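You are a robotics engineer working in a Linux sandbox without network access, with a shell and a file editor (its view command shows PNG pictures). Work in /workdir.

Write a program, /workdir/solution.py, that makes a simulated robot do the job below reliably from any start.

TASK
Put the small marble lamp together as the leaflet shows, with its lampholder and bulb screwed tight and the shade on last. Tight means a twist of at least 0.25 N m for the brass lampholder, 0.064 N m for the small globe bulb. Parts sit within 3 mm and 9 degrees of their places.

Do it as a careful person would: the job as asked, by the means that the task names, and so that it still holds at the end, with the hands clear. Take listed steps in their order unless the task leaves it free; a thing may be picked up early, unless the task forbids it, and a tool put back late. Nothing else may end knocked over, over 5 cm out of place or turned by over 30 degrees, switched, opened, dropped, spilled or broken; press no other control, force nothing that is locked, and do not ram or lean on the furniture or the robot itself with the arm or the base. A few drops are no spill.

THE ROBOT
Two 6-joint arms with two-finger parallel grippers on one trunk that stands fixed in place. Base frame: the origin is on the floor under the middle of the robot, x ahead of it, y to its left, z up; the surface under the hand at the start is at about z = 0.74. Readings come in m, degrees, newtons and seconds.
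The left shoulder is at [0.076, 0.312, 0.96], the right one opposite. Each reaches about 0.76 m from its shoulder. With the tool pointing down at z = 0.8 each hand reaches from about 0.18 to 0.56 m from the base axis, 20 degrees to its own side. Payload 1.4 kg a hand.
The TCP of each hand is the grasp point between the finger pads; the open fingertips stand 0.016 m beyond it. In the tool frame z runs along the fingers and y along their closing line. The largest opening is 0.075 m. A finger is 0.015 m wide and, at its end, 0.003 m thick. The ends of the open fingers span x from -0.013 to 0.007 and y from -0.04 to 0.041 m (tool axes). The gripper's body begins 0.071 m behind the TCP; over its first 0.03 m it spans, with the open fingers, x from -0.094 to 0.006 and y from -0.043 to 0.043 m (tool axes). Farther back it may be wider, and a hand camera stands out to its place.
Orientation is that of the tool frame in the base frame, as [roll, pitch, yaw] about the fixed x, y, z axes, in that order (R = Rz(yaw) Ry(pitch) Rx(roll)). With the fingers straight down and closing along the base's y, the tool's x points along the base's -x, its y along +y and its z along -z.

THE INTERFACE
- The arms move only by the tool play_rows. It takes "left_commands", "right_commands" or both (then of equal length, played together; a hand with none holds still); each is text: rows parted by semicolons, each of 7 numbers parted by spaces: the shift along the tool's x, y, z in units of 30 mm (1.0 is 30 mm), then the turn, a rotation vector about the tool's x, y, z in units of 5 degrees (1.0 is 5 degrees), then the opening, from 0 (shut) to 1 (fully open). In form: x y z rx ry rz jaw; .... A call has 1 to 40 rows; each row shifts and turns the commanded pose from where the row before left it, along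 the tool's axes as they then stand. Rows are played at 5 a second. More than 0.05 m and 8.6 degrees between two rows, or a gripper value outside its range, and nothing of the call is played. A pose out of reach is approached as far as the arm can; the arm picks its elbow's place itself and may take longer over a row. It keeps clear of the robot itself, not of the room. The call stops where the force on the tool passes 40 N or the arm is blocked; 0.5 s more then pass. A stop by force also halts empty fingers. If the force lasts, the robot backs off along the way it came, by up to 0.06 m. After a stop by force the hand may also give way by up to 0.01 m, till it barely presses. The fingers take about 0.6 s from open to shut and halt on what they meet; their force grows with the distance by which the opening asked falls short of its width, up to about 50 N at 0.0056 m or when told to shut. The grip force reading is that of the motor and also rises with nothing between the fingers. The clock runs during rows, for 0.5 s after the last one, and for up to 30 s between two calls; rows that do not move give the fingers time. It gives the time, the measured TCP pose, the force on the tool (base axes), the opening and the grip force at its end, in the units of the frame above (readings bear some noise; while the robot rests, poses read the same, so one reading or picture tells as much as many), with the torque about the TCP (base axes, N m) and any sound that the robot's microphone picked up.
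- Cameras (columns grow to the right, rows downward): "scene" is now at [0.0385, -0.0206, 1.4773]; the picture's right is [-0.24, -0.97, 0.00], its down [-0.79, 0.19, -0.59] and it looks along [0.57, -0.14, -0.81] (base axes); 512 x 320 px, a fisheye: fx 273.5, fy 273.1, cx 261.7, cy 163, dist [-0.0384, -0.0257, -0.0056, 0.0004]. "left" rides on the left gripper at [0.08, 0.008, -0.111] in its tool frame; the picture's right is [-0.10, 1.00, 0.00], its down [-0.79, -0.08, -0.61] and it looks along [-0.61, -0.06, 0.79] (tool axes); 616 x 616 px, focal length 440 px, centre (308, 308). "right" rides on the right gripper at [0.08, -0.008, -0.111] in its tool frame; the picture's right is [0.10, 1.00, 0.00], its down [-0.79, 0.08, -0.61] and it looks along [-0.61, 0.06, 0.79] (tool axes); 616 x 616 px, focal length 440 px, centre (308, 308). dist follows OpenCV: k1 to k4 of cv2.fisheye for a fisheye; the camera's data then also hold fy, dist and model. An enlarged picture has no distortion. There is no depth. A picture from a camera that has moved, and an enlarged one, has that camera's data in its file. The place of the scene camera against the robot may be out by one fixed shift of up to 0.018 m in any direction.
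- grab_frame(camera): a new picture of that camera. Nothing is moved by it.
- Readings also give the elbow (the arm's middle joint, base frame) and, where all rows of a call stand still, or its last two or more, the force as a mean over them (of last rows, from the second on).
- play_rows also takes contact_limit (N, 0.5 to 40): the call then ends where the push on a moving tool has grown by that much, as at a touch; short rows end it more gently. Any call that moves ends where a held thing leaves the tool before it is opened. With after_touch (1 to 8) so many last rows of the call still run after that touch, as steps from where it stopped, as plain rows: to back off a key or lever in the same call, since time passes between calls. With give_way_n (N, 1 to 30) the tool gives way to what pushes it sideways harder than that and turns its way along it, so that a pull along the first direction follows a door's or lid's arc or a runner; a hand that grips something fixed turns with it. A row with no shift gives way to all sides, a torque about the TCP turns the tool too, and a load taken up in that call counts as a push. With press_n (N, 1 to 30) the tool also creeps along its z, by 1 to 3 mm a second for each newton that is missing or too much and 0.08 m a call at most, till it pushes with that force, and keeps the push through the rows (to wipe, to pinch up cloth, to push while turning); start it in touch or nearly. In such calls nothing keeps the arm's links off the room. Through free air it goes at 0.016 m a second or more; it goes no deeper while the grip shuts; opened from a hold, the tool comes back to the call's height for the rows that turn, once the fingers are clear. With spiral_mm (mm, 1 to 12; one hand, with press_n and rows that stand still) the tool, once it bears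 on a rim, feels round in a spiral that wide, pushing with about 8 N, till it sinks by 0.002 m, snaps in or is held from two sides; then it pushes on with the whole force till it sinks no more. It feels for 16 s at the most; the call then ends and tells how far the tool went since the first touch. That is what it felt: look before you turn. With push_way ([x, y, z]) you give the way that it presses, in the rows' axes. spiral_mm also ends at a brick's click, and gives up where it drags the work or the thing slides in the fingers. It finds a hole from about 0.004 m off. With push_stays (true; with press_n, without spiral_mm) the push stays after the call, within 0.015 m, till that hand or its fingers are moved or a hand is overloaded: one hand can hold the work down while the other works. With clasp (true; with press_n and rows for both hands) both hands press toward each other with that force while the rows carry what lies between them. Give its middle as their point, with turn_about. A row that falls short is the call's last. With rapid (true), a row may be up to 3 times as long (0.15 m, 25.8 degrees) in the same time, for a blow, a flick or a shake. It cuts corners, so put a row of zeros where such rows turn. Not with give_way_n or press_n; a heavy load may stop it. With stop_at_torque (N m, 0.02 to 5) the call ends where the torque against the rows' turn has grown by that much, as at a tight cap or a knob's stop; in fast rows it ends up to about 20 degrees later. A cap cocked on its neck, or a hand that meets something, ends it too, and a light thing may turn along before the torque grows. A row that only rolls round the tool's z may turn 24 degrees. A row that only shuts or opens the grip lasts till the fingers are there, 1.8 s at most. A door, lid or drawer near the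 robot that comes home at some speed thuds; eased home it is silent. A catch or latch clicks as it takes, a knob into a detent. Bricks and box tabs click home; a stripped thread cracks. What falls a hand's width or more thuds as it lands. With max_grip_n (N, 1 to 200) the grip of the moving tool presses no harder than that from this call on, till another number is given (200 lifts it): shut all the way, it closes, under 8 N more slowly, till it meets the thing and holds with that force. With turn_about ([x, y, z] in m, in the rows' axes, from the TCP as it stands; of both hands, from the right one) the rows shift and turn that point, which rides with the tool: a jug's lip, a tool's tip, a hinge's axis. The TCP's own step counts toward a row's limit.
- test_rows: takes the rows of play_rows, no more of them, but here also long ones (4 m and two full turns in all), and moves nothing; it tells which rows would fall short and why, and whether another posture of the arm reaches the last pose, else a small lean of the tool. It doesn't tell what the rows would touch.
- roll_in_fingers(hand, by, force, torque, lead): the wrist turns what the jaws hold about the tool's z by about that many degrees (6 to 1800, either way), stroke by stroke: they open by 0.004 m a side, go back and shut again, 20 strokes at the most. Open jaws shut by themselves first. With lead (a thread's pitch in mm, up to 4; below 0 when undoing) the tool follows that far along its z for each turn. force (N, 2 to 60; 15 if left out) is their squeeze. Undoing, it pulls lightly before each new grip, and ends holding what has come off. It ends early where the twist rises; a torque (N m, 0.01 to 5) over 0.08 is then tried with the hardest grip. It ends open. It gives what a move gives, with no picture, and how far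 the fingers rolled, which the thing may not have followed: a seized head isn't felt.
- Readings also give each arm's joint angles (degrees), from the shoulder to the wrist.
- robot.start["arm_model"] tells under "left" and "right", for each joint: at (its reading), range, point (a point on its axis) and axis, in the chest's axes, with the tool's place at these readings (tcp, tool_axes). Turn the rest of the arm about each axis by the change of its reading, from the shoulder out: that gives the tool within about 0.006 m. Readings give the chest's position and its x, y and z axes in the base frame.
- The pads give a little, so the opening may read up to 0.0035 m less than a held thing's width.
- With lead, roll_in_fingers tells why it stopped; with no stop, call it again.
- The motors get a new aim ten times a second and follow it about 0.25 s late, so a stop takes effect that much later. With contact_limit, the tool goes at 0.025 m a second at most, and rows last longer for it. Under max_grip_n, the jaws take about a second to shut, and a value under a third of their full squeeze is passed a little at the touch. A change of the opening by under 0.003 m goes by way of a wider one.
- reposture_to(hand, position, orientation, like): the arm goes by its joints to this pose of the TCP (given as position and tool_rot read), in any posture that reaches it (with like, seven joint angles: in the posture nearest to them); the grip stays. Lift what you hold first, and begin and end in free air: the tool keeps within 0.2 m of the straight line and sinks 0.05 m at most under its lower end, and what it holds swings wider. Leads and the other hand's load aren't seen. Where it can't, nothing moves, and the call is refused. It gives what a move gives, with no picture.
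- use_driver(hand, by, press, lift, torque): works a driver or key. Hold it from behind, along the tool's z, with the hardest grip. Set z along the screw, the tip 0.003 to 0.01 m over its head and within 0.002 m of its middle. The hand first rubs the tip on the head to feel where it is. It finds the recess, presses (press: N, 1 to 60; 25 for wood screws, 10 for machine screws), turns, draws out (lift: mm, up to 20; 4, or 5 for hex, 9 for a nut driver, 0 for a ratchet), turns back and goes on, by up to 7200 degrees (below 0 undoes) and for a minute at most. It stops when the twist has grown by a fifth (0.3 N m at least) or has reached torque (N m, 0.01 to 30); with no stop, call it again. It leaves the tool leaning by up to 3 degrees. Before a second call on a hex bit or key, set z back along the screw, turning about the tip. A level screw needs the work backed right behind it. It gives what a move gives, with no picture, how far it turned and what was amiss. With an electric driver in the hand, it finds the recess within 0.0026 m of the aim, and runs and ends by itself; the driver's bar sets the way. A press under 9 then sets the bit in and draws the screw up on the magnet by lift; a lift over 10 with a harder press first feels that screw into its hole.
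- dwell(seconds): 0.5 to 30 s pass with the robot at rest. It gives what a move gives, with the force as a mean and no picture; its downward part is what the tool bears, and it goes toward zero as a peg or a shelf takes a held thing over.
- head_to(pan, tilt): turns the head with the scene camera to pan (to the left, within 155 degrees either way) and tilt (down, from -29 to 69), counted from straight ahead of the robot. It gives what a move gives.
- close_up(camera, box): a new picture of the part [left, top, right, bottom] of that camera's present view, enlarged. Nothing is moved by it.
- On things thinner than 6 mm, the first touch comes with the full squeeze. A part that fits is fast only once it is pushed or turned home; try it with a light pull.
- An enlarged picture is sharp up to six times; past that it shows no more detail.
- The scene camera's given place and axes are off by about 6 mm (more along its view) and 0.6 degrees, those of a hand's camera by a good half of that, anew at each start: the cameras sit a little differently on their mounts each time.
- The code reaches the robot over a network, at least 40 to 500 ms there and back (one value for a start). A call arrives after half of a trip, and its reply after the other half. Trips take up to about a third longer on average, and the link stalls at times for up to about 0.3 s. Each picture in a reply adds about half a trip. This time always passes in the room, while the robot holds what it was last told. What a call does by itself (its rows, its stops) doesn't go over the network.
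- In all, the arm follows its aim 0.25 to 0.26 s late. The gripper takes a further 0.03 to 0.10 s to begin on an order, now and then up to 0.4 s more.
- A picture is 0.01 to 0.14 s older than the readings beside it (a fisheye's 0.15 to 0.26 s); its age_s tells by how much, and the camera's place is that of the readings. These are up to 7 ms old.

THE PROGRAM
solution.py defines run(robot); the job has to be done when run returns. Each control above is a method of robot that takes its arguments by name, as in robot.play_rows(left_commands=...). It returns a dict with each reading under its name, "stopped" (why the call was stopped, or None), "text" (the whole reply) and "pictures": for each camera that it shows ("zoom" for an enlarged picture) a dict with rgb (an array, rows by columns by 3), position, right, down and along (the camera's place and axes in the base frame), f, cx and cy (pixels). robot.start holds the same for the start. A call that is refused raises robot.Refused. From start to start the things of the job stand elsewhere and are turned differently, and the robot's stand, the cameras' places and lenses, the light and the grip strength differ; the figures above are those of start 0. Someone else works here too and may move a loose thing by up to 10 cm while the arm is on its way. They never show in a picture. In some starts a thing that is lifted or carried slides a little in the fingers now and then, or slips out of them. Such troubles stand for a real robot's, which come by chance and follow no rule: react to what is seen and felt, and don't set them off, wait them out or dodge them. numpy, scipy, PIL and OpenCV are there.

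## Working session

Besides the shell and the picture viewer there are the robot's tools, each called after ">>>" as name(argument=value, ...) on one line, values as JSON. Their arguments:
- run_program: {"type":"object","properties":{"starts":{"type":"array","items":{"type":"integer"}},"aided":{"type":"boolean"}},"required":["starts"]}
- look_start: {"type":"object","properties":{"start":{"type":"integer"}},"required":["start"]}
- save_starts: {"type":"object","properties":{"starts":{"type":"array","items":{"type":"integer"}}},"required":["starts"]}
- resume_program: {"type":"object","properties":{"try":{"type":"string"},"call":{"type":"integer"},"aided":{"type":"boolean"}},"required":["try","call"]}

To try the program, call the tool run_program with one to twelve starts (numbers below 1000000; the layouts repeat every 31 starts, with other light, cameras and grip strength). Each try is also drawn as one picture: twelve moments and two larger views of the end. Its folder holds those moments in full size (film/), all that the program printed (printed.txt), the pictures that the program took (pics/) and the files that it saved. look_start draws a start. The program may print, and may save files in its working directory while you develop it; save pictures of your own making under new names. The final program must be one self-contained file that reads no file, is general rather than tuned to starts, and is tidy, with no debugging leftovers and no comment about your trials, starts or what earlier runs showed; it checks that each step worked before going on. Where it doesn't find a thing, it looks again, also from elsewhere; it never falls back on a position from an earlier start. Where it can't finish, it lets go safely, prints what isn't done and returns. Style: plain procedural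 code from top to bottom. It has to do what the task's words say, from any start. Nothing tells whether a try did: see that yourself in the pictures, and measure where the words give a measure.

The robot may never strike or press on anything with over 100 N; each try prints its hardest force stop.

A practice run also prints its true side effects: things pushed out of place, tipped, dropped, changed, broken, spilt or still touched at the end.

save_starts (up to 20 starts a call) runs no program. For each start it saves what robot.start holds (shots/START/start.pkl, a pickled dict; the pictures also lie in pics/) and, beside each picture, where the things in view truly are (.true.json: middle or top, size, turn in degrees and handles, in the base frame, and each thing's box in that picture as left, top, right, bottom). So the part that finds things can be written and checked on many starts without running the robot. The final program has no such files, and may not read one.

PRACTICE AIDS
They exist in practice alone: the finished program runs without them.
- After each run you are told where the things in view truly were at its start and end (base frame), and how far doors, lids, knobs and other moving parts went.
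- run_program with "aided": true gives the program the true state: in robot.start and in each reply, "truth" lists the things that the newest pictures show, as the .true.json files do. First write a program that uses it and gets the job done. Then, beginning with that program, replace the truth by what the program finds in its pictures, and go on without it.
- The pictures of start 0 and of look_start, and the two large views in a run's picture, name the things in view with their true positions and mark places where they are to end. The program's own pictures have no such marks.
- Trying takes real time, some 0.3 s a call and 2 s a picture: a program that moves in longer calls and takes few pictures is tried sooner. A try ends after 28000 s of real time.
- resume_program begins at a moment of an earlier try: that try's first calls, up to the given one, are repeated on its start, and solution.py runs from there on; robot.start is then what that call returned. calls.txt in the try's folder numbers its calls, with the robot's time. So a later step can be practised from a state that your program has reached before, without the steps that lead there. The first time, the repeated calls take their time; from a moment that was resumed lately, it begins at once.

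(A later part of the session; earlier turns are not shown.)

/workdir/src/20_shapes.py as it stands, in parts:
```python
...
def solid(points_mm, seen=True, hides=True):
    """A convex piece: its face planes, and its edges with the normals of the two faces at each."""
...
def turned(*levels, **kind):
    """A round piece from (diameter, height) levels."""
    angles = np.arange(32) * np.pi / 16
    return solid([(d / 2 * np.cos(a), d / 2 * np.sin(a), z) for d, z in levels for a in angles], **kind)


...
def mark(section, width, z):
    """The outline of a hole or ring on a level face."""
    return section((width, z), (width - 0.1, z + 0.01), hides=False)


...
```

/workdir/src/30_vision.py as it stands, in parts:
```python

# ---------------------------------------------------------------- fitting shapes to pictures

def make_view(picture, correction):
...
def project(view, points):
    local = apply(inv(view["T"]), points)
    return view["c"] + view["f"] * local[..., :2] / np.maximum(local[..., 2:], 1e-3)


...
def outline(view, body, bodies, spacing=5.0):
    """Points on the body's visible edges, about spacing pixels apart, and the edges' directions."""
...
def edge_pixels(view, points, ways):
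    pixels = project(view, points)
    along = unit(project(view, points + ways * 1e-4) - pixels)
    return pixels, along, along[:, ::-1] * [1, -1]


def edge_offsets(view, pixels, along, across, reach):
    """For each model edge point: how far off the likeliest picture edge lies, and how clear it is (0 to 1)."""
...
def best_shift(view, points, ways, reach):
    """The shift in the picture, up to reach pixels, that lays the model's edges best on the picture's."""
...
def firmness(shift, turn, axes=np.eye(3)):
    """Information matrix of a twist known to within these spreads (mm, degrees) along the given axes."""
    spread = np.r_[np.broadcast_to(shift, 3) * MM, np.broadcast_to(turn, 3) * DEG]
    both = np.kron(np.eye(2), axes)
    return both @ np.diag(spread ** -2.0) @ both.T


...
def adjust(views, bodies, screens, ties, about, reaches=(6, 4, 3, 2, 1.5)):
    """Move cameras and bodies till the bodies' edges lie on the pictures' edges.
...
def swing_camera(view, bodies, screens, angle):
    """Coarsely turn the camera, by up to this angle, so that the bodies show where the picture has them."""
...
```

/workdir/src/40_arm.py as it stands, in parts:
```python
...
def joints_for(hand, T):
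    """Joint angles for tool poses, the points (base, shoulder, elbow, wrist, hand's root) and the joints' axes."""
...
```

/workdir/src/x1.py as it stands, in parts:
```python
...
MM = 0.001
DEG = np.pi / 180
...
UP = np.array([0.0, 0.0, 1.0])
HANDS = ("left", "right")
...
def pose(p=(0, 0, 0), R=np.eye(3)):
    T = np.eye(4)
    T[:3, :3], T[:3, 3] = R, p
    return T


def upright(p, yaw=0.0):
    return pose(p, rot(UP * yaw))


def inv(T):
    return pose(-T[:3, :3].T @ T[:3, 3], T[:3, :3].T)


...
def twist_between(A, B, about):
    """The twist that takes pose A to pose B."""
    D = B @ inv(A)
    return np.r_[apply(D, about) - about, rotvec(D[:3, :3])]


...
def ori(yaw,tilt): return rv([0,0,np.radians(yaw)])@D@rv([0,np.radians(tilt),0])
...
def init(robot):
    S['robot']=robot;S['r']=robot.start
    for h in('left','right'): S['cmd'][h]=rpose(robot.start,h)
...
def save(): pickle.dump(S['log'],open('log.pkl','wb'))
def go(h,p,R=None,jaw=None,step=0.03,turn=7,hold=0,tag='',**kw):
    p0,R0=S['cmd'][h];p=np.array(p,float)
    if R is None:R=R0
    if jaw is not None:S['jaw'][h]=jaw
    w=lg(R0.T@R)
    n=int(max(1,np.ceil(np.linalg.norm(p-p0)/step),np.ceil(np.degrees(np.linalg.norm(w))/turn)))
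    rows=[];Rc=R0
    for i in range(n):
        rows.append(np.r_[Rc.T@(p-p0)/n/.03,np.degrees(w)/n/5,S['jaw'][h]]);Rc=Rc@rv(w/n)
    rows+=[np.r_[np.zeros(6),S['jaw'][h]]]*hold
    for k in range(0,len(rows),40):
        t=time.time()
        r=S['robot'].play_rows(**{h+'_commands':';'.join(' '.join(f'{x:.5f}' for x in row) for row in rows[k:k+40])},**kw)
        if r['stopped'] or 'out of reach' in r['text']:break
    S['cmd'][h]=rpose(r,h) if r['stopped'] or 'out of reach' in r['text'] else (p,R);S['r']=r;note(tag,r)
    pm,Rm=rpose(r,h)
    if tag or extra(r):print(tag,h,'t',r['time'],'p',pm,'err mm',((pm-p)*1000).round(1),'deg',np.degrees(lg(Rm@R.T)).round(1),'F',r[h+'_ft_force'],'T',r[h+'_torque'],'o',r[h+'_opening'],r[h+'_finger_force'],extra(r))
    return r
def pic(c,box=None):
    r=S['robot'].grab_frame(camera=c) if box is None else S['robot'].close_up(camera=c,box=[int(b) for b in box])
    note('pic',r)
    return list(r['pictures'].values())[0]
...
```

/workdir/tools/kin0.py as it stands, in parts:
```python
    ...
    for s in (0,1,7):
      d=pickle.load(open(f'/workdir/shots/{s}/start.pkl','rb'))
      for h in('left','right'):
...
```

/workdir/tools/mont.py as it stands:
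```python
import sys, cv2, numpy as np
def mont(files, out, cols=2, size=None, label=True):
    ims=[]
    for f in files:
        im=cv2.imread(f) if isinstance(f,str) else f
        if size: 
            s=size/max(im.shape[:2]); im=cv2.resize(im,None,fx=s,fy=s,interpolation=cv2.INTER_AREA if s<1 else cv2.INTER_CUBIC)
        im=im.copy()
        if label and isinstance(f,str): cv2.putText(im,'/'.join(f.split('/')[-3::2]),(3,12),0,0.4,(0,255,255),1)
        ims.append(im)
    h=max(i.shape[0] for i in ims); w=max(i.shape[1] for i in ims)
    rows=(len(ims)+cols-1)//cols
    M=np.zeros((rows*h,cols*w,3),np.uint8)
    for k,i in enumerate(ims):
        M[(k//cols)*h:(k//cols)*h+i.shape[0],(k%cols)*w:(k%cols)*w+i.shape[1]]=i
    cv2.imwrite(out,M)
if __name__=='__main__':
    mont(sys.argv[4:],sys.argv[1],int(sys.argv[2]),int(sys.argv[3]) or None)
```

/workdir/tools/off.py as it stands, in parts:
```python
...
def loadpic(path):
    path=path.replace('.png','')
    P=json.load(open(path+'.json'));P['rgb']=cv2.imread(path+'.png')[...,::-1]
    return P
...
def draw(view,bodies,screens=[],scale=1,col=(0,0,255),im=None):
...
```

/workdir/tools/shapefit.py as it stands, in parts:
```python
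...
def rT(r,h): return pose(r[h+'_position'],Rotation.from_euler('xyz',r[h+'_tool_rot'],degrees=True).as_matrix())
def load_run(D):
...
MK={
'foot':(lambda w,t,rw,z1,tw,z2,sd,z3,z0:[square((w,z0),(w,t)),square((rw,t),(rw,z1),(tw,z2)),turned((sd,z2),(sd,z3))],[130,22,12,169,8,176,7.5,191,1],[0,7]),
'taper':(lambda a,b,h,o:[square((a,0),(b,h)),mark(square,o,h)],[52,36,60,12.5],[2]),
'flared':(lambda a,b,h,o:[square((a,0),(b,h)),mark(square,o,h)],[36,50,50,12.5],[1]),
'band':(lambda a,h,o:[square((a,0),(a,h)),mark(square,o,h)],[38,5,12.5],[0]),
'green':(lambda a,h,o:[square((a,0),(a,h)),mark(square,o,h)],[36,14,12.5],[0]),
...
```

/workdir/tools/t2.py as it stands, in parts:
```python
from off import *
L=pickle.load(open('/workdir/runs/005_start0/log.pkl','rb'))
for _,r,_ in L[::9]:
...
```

View /workdir/v/a.png

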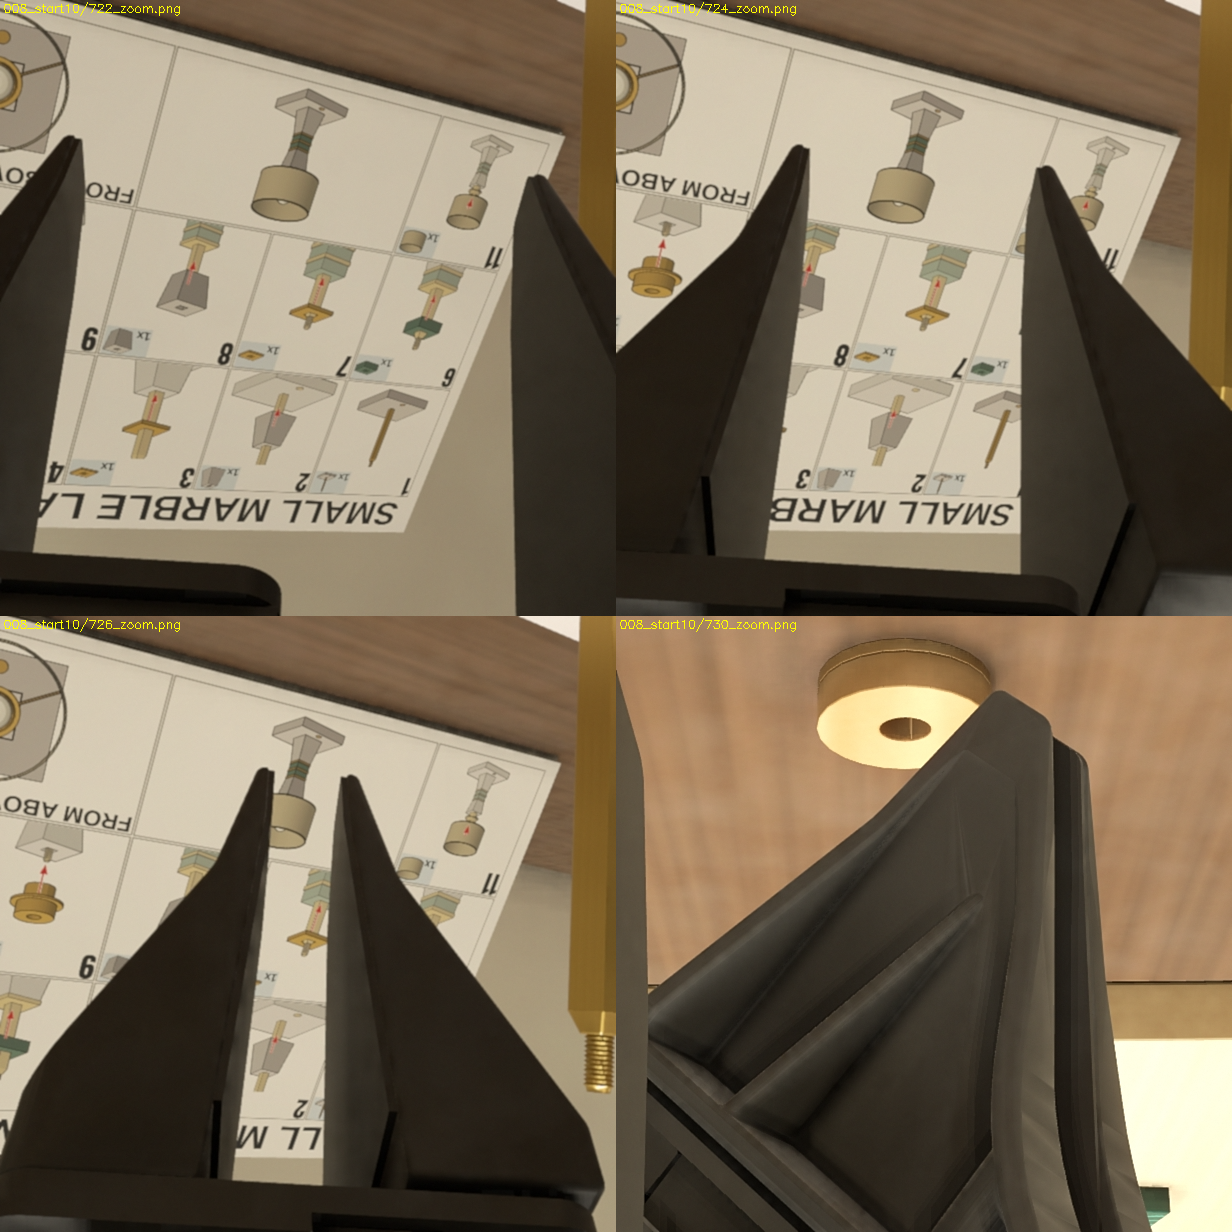

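```bash
cd /workdir; cat > tools/selfc.py <<'EOF'
from off import *
import re,collections
out=pickle.load(open('/workdir/runs/008_start10/self.pkl','rb'))
print(collections.Counter(re.sub(r'[-\d.]+','',t)[:150] for _,_,t in out).most_common(8))
T=np.array([pose(p,R) for p,R,_ in out]);ok=np.array(['every' in t for *_,t in out]);bad=np.array(['no clear' in t and 'body' in t for *_,t in out])
q,pts,ax=joints_for('right',T)
cam=T[:,:3,3]+T[:,:3,:3]@np.array([.088,-.008,-.121])
def seg(p,a,b):
    t=(((p-a)*(b-a)).sum(1)/((b-a)**2).sum(1)).clip(0,1);return np.linalg.norm(p-a-t[:,None]*(b-a),axis=1)
dup=seg(cam,pts[:,1],pts[:,2]);dfo=seg(cam,pts[:,2],pts[:,3])
im=np.full((500,1500,3),255,np.uint8)
root=pts[:,4]
for i in range(len(T)):
    c=(0,160,0) if ok[i] else (0,0,255) if bad[i] else (255,0,0)
    if dup[i]>.11: cv2.circle(im,(int(cam[i,0]*1400),int((1.2-cam[i,2])*1000)),3,c,-1)
    if cam[i,0]>.2 or cam[i,2]>.95: cv2.circle(im,(500+int(dup[i]*2000),int(dfo[i]*2000)),3,c,-1) if dup[i]<.25 else 0
    if dup[i]>.11 and (cam[i,0]>.2 or cam[i,2]>.95): cv2.circle(im,(1000+int(T[i,0,3]*1000),int((1.2-T[i,2,3])*1000)),3,c,-1)
for x in np.arange(0,.35,.05): cv2.putText(im,f'{x:.2f}',(int(x*1400),495),0,.4,(0,0,0));cv2.line(im,(int(x*1400),0),(int(x*1400),500),(200,200,200))
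for z in np.arange(.75,1.2,.05): cv2.putText(im,f'{z:.2f}',(0,int((1.2-z)*1000)),0,.4,(0,0,0))
for x in np.arange(0,.25,.05): cv2.putText(im,f'{x:.2f}',(500+int(x*2000),495),0,.4,(0,0,0));cv2.line(im,(500+int(x*2000),0),(500+int(x*2000),500),(200,200,200))
cv2.imwrite('/workdir/v/a.png',im)
EOF
cat > tools/fing.py <<'EOF'
from shapefit import *
def wire(*pts):
    p=np.array(pts,float)*MM;n=np.array([.3,.5,.81])
    return {'points':p,'hides':False,'edges':np.array([[a,b,n,-n] for a,b in zip(p,p[1:])])}
def mk(x):
    return [[wire((6,s*x[0],-25),(6,s*x[1],x[2]),(6,s*x[3],x[4]),(6,s*.5,16),(x[5],0,16),(x[6],0,-4),(x[7],0,-25))] for s in (1,-1)]
x=np.array([19,9,-6,3,15,-2,-13,-32.])
cases=[]
for s in range(16):
    d=pickle.load(open(f'/workdir/shots/{s}/start.pkl','rb'))
    for h in HANDS:
        v=make_view(d['pictures'][h],inv(rT(d,h)));v['T0']=v['T']
        if s<2: print(v['T'][:3].ravel())
        bs=[{'shape':sh,'T':pose([0,sd*d[h+'_opening']/2,0])} for sh,sd in zip(mk(x),(1,-1))]
        cases.append((v,bs))
        p,w=(np.concatenate(a) for a in zip(*[outline(v,b,[]) for b in bs]))
        _,sh=best_shift(v,p,w,40);v['T']=v['T']@pose([*(-sh/v['f']*.137),0])
        adjust([v],bs,[],[(v,None,v['T0'],firmness(4,.4))],v['T0'][:3,3],(8,6,4,3,2))
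def cost(x):
    sh=mk(x);tot=0
    for v,bs in cases:
        for b,s in zip(bs,sh):b['shape']=s
        adjust([v],bs,[],[(v,None,v['T0'],firmness(4,.4))],v['T0'][:3,3],(3,2))
        for b in bs:
            p,w=outline(v,b,[],3);o,c=edge_offsets(v,*edge_pixels(v,p,w),3)
            tot+=np.sum(c*o**2/(o**2+1.5))/np.sum(c)
    m=np.mean([twist_between(v['T0'],v['T'],v['T0'][:3,3]) for v,_ in cases],0)/np.repeat([MM,DEG],3)
    return tot/len(cases)/2+.002*(m[:3]**2).sum()
best=cost(x)
for st in (1.6,.8,.8,.4,.4,.2):
    for i in range(len(x)):
        for sg in (1,-1):
            imp=False
            while True:
                y=x.copy();y[i]+=sg*st;c=cost(y)
                if c<best: best,x,imp=c,y,True
                else: break
            if imp: break
print(x.round(1),cost(x))
tw=np.array([twist_between(v['T0'],v['T'],v['T0'][:3,3]) for v,_ in cases])/np.repeat([MM,DEG],3)
print(tw.mean(0),tw.std(0),np.abs(tw).max(0))
mont([draw(v,bs,scale=2)[400:800,200:1040] for v,bs in cases[:4]],'/workdir/v/b.png',2)
EOF
cd tools; python3 selfc.py; python3 fing.py
```

```text
[('every row is in reach', 578), ("right hand would fall short: row  (row : the arm would meet the robot's body; short by  m and  degrees; no clear posture reaches the last pose from he", 115), ("right hand would fall short: row  (row : the arm would meet the robot's body; short by  m and  degrees; another posture of the arm reaches the last po", 7)]
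[-0.098  -0.7872 -0.6089  0.0805  0.9952 -0.0778 -0.0596  0.0081 -0.0004 -0.6118  0.791  -0.1102]
[ 0.0963 -0.7875 -0.6087  0.0806  0.9953  0.0758  0.0595 -0.0079 -0.0008 -0.6116  0.7911 -0.1109]
[-0.0961 -0.7857 -0.611   0.0807  0.9954 -0.0752 -0.0599  0.0081  0.0011 -0.614   0.7893 -0.1102]
[ 0.0994 -0.7857 -0.6106  0.0802  0.995   0.0792  0.0601 -0.0079  0.0011 -0.6135  0.7897 -0.111 ]
[ 16.8   8.8  -5.8   5.8  13.2  -1.8 -18.6 -32.6] 0.16255232146022527
[ 2.0223 -0.0349  0.5754 -0.0041 -0.0334  0.0093] [3.3092 1.8185 3.4795 0.2411 0.0645 0.18  ] [8.5453 3.6147 9.4427 0.537  0.125  0.3482]
```

View /workdir/v/a.png

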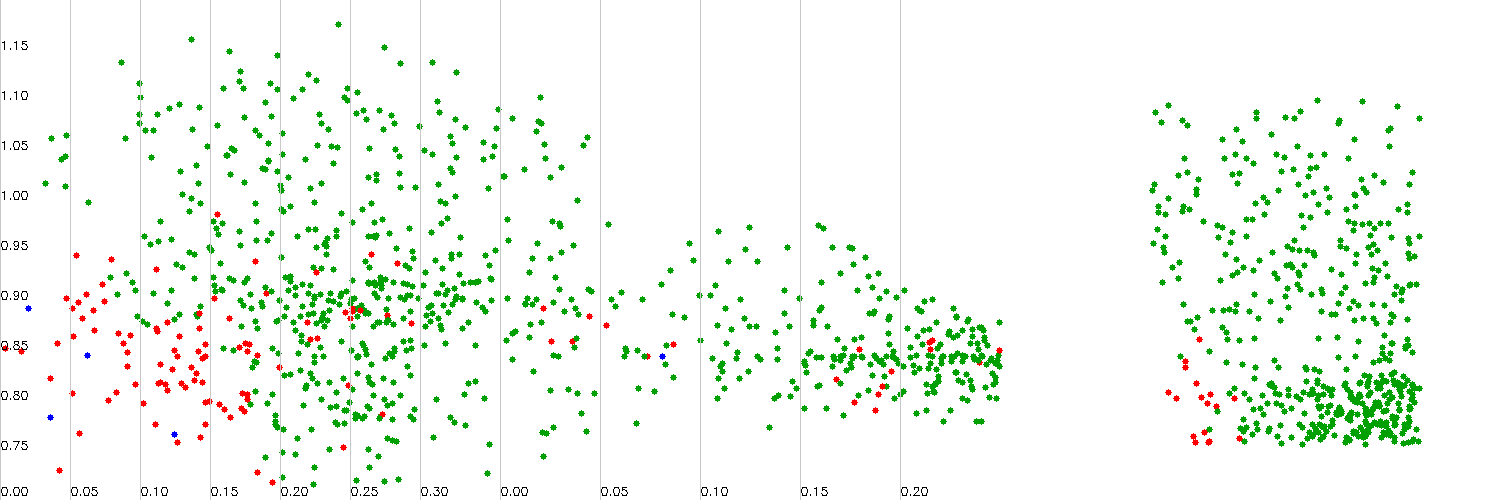

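View /workdir/v/b.png

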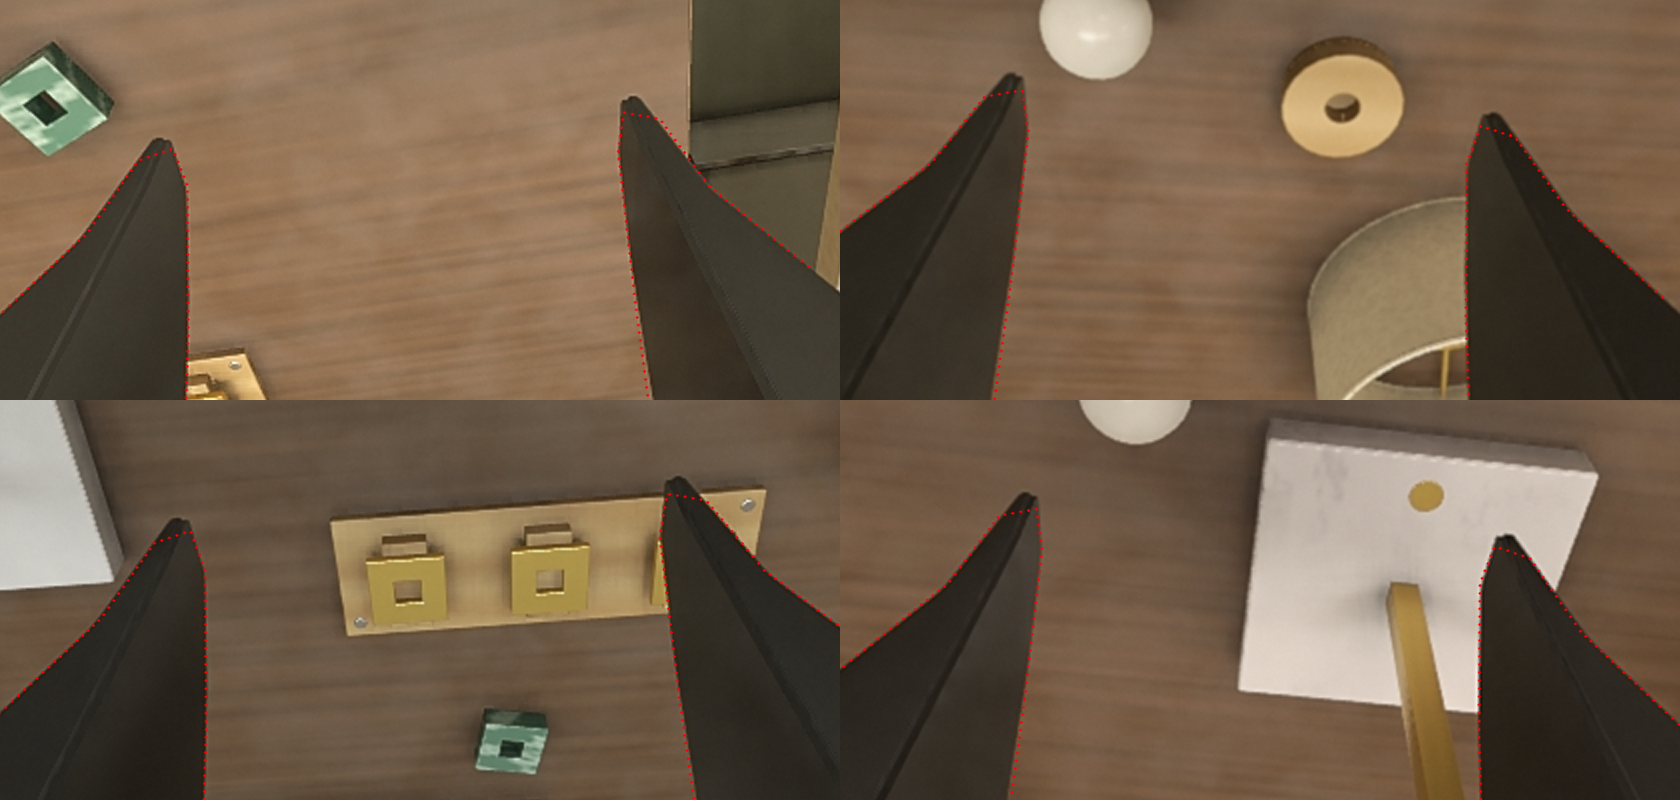

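```bash
cd /workdir; cat > tools/fing2.py <<'EOF'
from shapefit import *
tips=[]
for s in range(16):
    d=pickle.load(open(f'/workdir/shots/{s}/start.pkl','rb'))
    for h in HANDS:
        v=make_view(d['pictures'][h],inv(rT(d,h)))
        g=cv2.resize(v['rgb'][...,0],None,fx=4,fy=4,interpolation=cv2.INTER_CUBIC);rays=[]
        for sd in (1,-1):
            u,w=(project(v,[.005,sd*.0385,.016])*4).astype(int)
            win=g[w-120:w+200,u-120:u+120]
            lo=np.percentile(win[-30:],30);hi=np.median(win[:20])
            n,lab=cv2.connectedComponents((win<(lo+hi)/2).astype(np.uint8))
            k=np.bincount(lab[-1][lab[-1]>0]).argmax();ys,xs=np.nonzero(lab==k)
            if ys.min()<5 or hi<lo*1.5: break
            px=np.array([xs[ys<ys.min()+6].mean()+u-120,ys.min()-.5+w-120]);px=(px+.5)/4-.5
            rays.append(v['T'][:3,:3]@np.r_[(px-v['c'])/v['f'],1])
        if len(rays)<2: continue
        a,b=rays;r0=np.array([-.075,0,.127]);a=a/(a@r0);b=b/(b@r0);t=(d[h+'_opening']+.002)/(a[1]-b[1])
        tips.append(np.r_[v['T'][:3,3]+t*(a+b)/2,t*(a-b)[[0,2]]]*1000)
tips=np.array(tips);print(len(tips),np.median(tips,0),tips.mean(0),tips.std(0))
# contour back-projection from the zoom at full opening
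L=pickle.load(open('/workdir/runs/008_start10/log.pkl','rb'))
W,pics=load_run('/workdir/runs/008_start10')
f,r=pics[1];v=make_view(loadpic(f),inv(rT(r,'right')))
ray=lambda u,w:v['T'][:3,:3]@np.r_[(np.array([u,w])-v['c'])/v['f'],1]
a,b=ray(536,175),ray(73,135);r0=np.array([-.075,0,.127]);a=a/(a@r0);b=b/(b@r0);t=(r['right_opening']+.002)/(a[1]-b[1])
eye=np.array([.005,0,.016])-t*(a+b)/2;print('eye',eye)
for px in((81,140),(85,200),(80,250),(65,370),(33,550),(527,178),(514,228),(512,300),(513,450),(516,610)):
    d=ray(*px);y=np.sign(px[0]-300)*r['right_opening']/2;print('in',(eye+d*(y-eye[1])/d[1])*1000)
f,r=pics[3];v=make_view(loadpic(f),inv(rT(r,'right')))
for px in((257,773),(203,878),(100,993),(45,1060),(358,781),(402,882),(500,1010),(585,1120)):
    d=ray(px[0],px[1]-616);print('out',(eye+d*(.005-eye[0])/d[0]-[0,np.sign(px[0]-300)*r['right_opening']/2,0])*1000)
EOF
cd tools; python3 fing2.py
cat >> selfc.py <<'EOF'
P=np.array([[x,y,z] for x in(-94,6) for y in(-62,62) for z in(-60,-90)]+[[0,y,16] for y in(-40,40)])*MM
body=T[:,None,:3,3]+np.einsum('nij,kj->nki',T[:,:3,:3],P)
def dist(p,X,Z): return np.hypot((p[...,0]-X).clip(0),(p[...,2]-Z).clip(0))
best=[]
for X in(.13,.14,.15,.16):
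 for Z in(.83,.84,.85,.86,.87):
  for a in(.02,.025,.03,.04,.05):
   for b in(.005,.01,.02,.03,.04):
    for c in(.05,.06,.07,.08):
     for e in (.06,.08,.1):
      pr=(dist(cam,X,Z)<a)|(dist(body,X,Z).min(1)<b)|(dup<c)|(seg(cam,pts[:,0],pts[:,0]-UP*.1)<e)
      best.append((((pr&ok).sum()+2*(~pr&bad).sum()),(pr&ok).sum(),(~pr&bad).sum(),X,Z,a,b,c,e))
print(np.array(sorted(best)[:5]))
EOF
python3 selfc.py | tail -5
```

```text
24 [ 9.8941  0.4338 12.1272  0.0663  0.0392] [ 9.8935  0.2642 12.3422  0.3071  0.1813] [4.0848 2.0119 4.1112 1.4092 0.8322]
eye [ 0.0826 -0.0079 -0.1138]
in [  3.6015 -37.7     17.1579]
in [ -8.4932 -37.7     17.3021]
in [-14.7637 -37.7     11.1226]
in [-27.6434 -37.7     -5.221 ]
in [-39.442  -37.7    -31.9746]
in [ 3.5409 37.7    17.0033]
in [-6.4417 37.7    16.2308]
in [-15.1744  37.7      6.8068]
in [-30.3903  37.7    -13.9535]
in [-44.2892  37.7    -34.6498]
out [ 5.     -3.0712 13.7097]
out [  5.      -9.2783 -15.1248]
out [  5.     -19.2159 -38.3564]
out [  5.     -23.2058 -48.8627]
out [ 5.      2.5095 13.8347]
out [  5.       7.6343 -12.5735]
out [  5.      17.6901 -36.6472]
out [  5.      24.3705 -52.4224]
[[25.    15.     5.     0.14   0.84   0.04   0.03   0.06   0.06 ]
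 [25.    21.     2.     0.13   0.84   0.05   0.04   0.06   0.06 ]
 [26.    16.     5.     0.14   0.83   0.05   0.03   0.06   0.06 ]
 [26.    20.     3.     0.16   0.87   0.02   0.005  0.06   0.06 ]
 [27.    11.     8.     0.16   0.85   0.025  0.005  0.06   0.06 ]]
```

```bash
cd /workdir; sed -i "s/(r\['right_opening'\]+.002)/(r['right_opening']+.0029)/; s/eye=np.array(\[.005,0,.016\])/eye=np.array([.006,0,.016])/; s/(.005-eye\[0\])/(.006-eye[0])/" tools/fing2.py; cat >> tools/fing2.py <<'EOF'
f,r=pics[1];v=make_view(loadpic(f),inv(rT(r,'right')))
d=ray(100,555);print('rack',(eye+d*(.006-eye[0])/d[0])*1000)
EOF
cd tools; python3 fing2.py | tail -20; cd ..
cat src/x1.py > solution.py; cat >> solution.py <<'EOF'
def run(robot):
    init(robot)
    robot.head_to(pan=0,tilt=60)
    go('left',[.4,.14,.98],ori(-90,-50));go('left',[.405,.12,.92])
    h='right'
    for sl,jaw in((45,.52),(55,.52)):
        go(h,[.36,-.03,.98],ori(0,-sl),jaw=jaw)
        go(h,[.40,-.03,.96]);go(h,[.40,-.03,.88])
        for z in np.arange(.87,.81,-.005):
            r=go(h,[.40,-.03,z],tag='d')
            if r['right_position'][2]-z>.009:break
        pic('left',[158,150,458,450])
        go(h,[.40,-.03,.97])
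    save()
EOF
sed -i "s/,'T',r\[h+'_torque'\],'o',r\[h+'_opening'\],r\[h+'_finger_force'\]//" solution.py
```

```text
eye [ 0.0845 -0.008  -0.1153]
in [  5.7463 -37.7     15.2454]
in [ -6.3111 -37.7     15.3891]
in [-12.5624 -37.7      9.2286]
in [-25.4025 -37.7     -7.0648]
in [-37.1648 -37.7    -33.7361]
in [ 5.2839 37.7    15.7568]
in [-4.7188 37.7    14.9826]
in [-13.469   37.7      5.5397]
in [-28.7155  37.7    -15.2624]
in [-42.6423  37.7    -36.0002]
out [ 6.     -3.1714 13.6831]
out [  6.      -9.4507 -15.4867]
out [  6.     -19.5039 -38.9884]
out [  6.     -23.5401 -49.6169]
out [ 6.      2.6032 13.8095]
out [  6.       7.7876 -12.9058]
out [  6.      17.9603 -37.2594]
out [  6.      24.7185 -53.218 ]
rack [  6.     -20.6455 -62.8354]
```

>>> run_program(starts=[10], aided=true)

```text
start 10: the program ran to its end; ended at 34 s after 34 calls; force stops 0; side effects: none; picture: runs/009_start10/film.png
truly, at the start (base frame, m): tall marble taper middle [0.264, 0.313, 0.77], turned -133.0 degrees; brass band middle [0.49, 0.315, 0.757], turned -90.0 degrees; brass band middle [0.49, 0.245, 0.757], turned -90.0 degrees; brass band middle [0.49, 0.175, 0.757], turned -90.0 degrees; green marble block middle [0.387, 0.22, 0.747], turned -102.0 degrees; green marble block middle [0.284, 0.229, 0.747], turned 97.0 degrees; flared marble block middle [0.273, 0.017, 0.765], turned 124.0 degrees; small linen lampshade middle [0.567, -0.385, 0.785], turned -165.0 degrees; brass lampholder middle [0.329, -0.188, 0.759], turned 41.0 degrees; small globe bulb middle [0.262, -0.102, 0.772], turned 48.0 degrees; marble lamp foot middle [0.405, -0.03, 0.835], turned -90.0 degrees
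truly, at the end (base frame, m): tall marble taper middle [0.264, 0.313, 0.77], turned -133.0 degrees; brass band middle [0.49, 0.315, 0.757], turned -90.0 degrees; brass band middle [0.49, 0.245, 0.757], turned -90.0 degrees; brass band middle [0.49, 0.175, 0.757], turned -90.0 degrees; green marble block middle [0.387, 0.22, 0.747], turned -102.0 degrees; green marble block middle [0.284, 0.229, 0.747], turned 97.0 degrees; flared marble block middle [0.273, 0.017, 0.765], turned 124.0 degrees; small linen lampshade middle [0.567, -0.385, 0.785], turned -165.0 degrees; brass lampholder middle [0.329, -0.188, 0.759], turned 41.0 degrees; small globe bulb middle [0.262, -0.102, 0.772], turned 48.0 degrees; marble lamp foot middle [0.405, -0.03, 0.835], turned -90.0 degrees; leaflet middle [0.732, -0.018, 0.873], turned -85.0 degrees
d right t 11.0 p [ 0.3998 -0.0292  0.8733] err mm [-0.2  0.8  3.3] deg [-0.1 -0.1 -0.2] F [0.7, 1.3, 1.2] 
d right t 11.8 p [ 0.4    -0.0285  0.8679] err mm [0.  1.5 2.9] deg [-0.1 -0.1 -0.2] F [-0.3, -0.6, 0.8] 
d right t 12.6 p [ 0.4005 -0.0289  0.8628] err mm [0.5 1.1 2.8] deg [-0.1 -0.2 -0.3] F [-0.6, 0.6, 1.2] 
d right t 13.4 p [ 0.4    -0.0289  0.8579] err mm [0.  1.1 2.9] deg [-0.1 -0.1 -0.2] F [-0.8, 0.4, 2.0] 
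d right t 14.2 p [ 0.4007 -0.0288  0.8518] err mm [0.7 1.2 1.8] deg [-0.1 -0.1 -0.2] F [1.9, 3.3, -0.3] 
d right t 15.0 p [ 0.4    -0.0287  0.8476] err mm [0.  1.3 2.6] deg [-0.1 -0.1 -0.2] F [0.6, 0.0, 0.8] 
d right t 15.8 p [ 0.3999 -0.0284  0.8439] err mm [-0.1  1.6  3.9] deg [-0.  -0.2 -0.1] F [-0.3, 0.1, 0.9] 
d right t 16.6 p [ 0.4014 -0.0281  0.8435] err mm [1.4 1.9 8.5] deg [ 0.3 -0.6 -0.2] F [-4.0, -1.9, 3.8] 
d right t 17.4 p [ 0.4021 -0.0283  0.8432] err mm [ 2.1  1.7 13.2] deg [ 0.2 -1.3 -0.5] F [-5.0, -1.9, 5.7] 
d right t 23.3 p [ 0.3987 -0.0297  0.8722] err mm [-1.3  0.3  2.2] deg [ 0.1 -0.1  0.1] F [-0.5, -1.2, 0.7] 
d right t 24.1 p [ 0.3991 -0.0288  0.8668] err mm [-0.9  1.2  1.8] deg [0. 0. 0.] F [-1.1, -1.1, 1.3] 
d right t 24.9 p [ 0.4001 -0.0288  0.8621] err mm [0.1 1.2 2.1] deg [ 0.2 -0.2 -0.1] F [-1.3, 0.7, 0.7] 
d right t 25.7 p [ 0.4    -0.029   0.8575] err mm [0.  1.  2.5] deg [ 0.1 -0.1 -0. ] F [0.6, 0.0, 1.3] 
d right t 26.5 p [ 0.4    -0.0292  0.8525] err mm [0.  0.8 2.5] deg [ 0.1 -0.1 -0. ] F [-0.9, -1.2, -0.7] 
d right t 27.2 p [ 0.3999 -0.029   0.8475] err mm [-0.1  1.   2.5] deg [ 0.1 -0.1 -0. ] F [-0.6, 0.9, 0.4] 
d right t 28.1 p [ 0.4    -0.0289  0.8433] err mm [0.  1.1 3.3] deg [ 0.2 -0.2 -0.1] F [-1.1, -0.3, -0.3] 
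d right t 28.9 p [ 0.4002 -0.0286  0.8383] err mm [0.2 1.4 3.3] deg [ 0.1 -0.2 -0.1] F [-0.8, 0.3, -0.2] 
d right t 29.6 p [ 0.4009 -0.0296  0.8327] err mm [0.9 0.4 2.7] deg [ 0.1 -0.1 -0.1] F [-0.6, -0.9, 1.2] 
d right t 30.4 p [ 0.4011 -0.0294  0.8277] err mm [1.1 0.6 2.7] deg [ 0.2 -0.2 -0.1] F [-1.3, 0.0, 0.0] 
d right t 31.2 p [ 0.4009 -0.0292  0.8247] err mm [0.9 0.8 4.7] deg [ 0.3 -0.4 -0.1] F [-1.8, -1.5, 2.7] 
d right t 32.0 p [ 0.4029 -0.029   0.8244] err mm [2.9 1.  9.4] deg [ 0.4 -1.1 -0.6] F [-4.2, -2.3, 3.7]
```

```bash
cd /workdir; D=$(ls -d runs/* | tail -1); F=($(ls $D/pics/*zoom.png)); python3 tools/mont.py v/a.png 2 0 ${F[@]}
```

```text
(no output)
```

View /workdir/v/a.png

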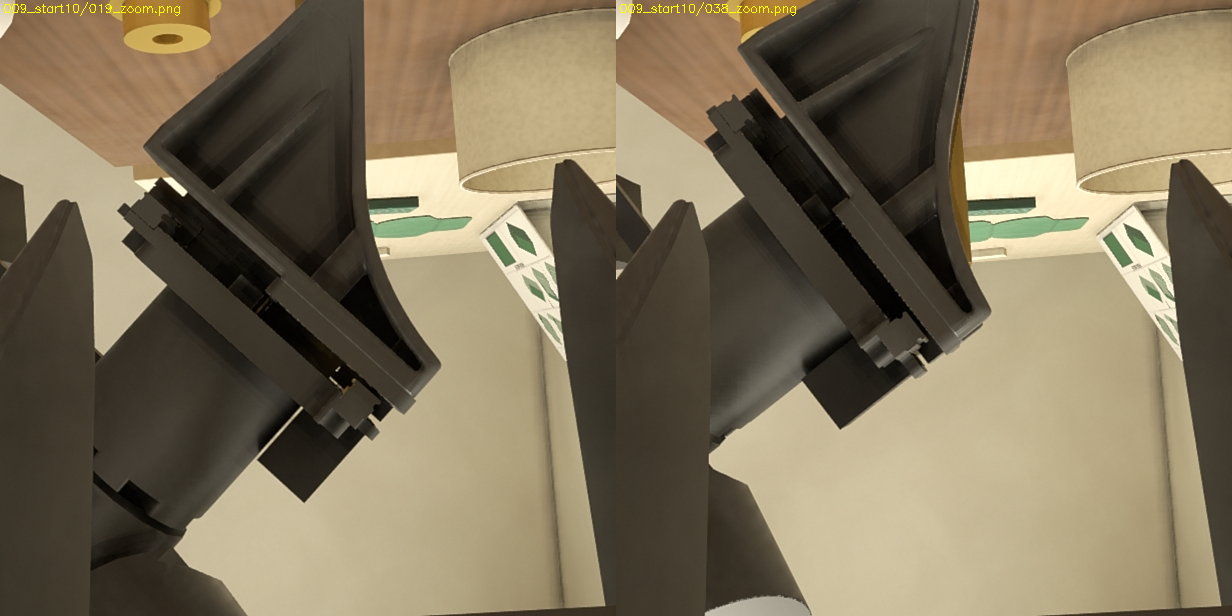

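```bash
cd /workdir; cat > tools/t3.py <<'EOF'
from shapefit import *
W,pics=load_run('/workdir/runs/005_start0')
V=[make_view(loadpic(f),np.eye(4)) for f,_ in pics[1:13]]
foot=[b for b in W if b['kind']=='foot'][0]
B=[b for b in W if b['kind'] in('foot','taper','band','green','flared')]
swing_camera(V[7],B,[],2*DEG)
for v in V: v['T']=V[7]['T']
adjust(V,B,[],[(V[0],None,V[0]['T'],firmness(20,1))]+[(v,V[0],v['T'],firmness(.01,.001)) for v in V[1:]],foot['T'][:3,3],(6,4,3,2,2,1.5))
print(twist_between(V[0]['read'],V[0]['T'],foot['T'][:3,3])/np.repeat([MM,DEG],3))
def tray(a,b,t,c,d,h): return [box((-a,a),(-b,b),(0,t))]+[box((-c,c),(y-d,y+d),(t,h)) for y in(-70,0,70)]
M={'tray':(tray,[35,105,4,26,12,15],upright([.54,.245,.74]),[5]),
'leaflet':(lambda a,b,c,h,w:[solid([(x,y,z) for y in(-w,w) for x,z in((a,2),(b,h),(c,0))])],[-96,38,96,265,210],upright([.785,-.159,.74]),[2,3]),
'ring':(lambda d,h,o:[turned((d,0),(d,h)),mark(turned,o,h)],[52,16,15],upright([.395,-.37,.74]),[]),
'shade':(lambda a,b,h,c,d,e:[turned((a,0),(b,h),hides=False),mark(turned,c,e),mark(turned,d,e)]+SHAPES['shade'][:16],[152,152,90,58,46,3],upright([.532,-.312,.74]),[]),
'holder':(MK['holder'][0],MK['holder'][1],upright([.552,-.157,.74]),[0]),
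'foot':(MK['foot'][0],[130,20,12,170,8,176,7.5,191,0],foot['T'],[]),
}
ims=[None]*12
for k,(mk,x,T,fixed) in M.items():
    x=np.array(x,float);b={'shape':mk(*x),'T':T};scr=[o for o in W if o['kind']!=k]
    if k=='ring':
        v=V[8];p,w=outline(v,b,[]);_,s=best_shift(v,p,w,60);d=v['T'][:3,:3]@np.r_[(project(v,T[:3,3])+s-v['c'])/v['f'],1];T=b['T']=pose(v['T'][:3,3]+d*(.74-v['T'][2,3])/d[2])
    def cost(x):
        b['shape']=mk(*x);tot=n=0
        adjust(V,[b],scr,[(b,None,T,firmness([3,3,.01],[.01,.01,1]))],T[:3,3],(4,2))
        for v in V:
            p,w=outline(v,b,scr,3)
            if len(p):o,c=edge_offsets(v,*edge_pixels(v,p,w),4);tot+=np.sum(c*o**2/(o**2+3));n+=np.sum(c)
        return tot/n
    best=cost(x)
    for st in (3,1.5,.8,.4,.2):
        for i in range(len(x)):
            if i in fixed: continue
            for sg in (1,-1):
                imp=False
                while True:
                    y=x.copy();y[i]+=sg*st
                    try:c=cost(y)
                    except Exception: break
                    if c<best: best,x,imp=c,y,True
                    else: break
                if imp: break
    print(k,x.round(1),cost(x),b['T'][:3,3]-T[:3,3],flush=True)
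    ims=[draw(v,[b],scr,im=im) for v,im in zip(V,ims)]
mont([ims[i] for i in(1,4,7,8,10,11)],'/workdir/v/a.png',3)
EOF
cd tools; time python3 t3.py
```

```text
[-1.1676 -1.2742  2.0266  0.1944 -0.8248  0.3423]
tray [ 35.  104.4   6.3  24.7  10.9  15. ] 0.1704167776157002 [-0.0004  0.0001  0.    ]
leaflet [-94.9  41.   96.  265.  210.6] 0.03028297391415085 [ 0.0016 -0.001   0.    ]
ring [51.6 16.4 15.4] 0.04494005975199778 [-0.0009  0.001   0.    ]
shade [151.8 149.4  90.   53.3  49.2   3.4] 0.10986132326022728 [-0.0014 -0.0003  0.    ]
holder [32.  21.9 56.  22.4 42.9 38.8 15.2] 0.07923140491657435 [-0.0018  0.0003 -0.    ]
foot [129.8  23.   11.8 176.7   9.8 176.4   7.7 188.    0. ] 0.0576523526349439 [-0.0015  0.0001  0.    ]
real	0m16.590s
user	0m17.084s
sys	0m0.060s
```

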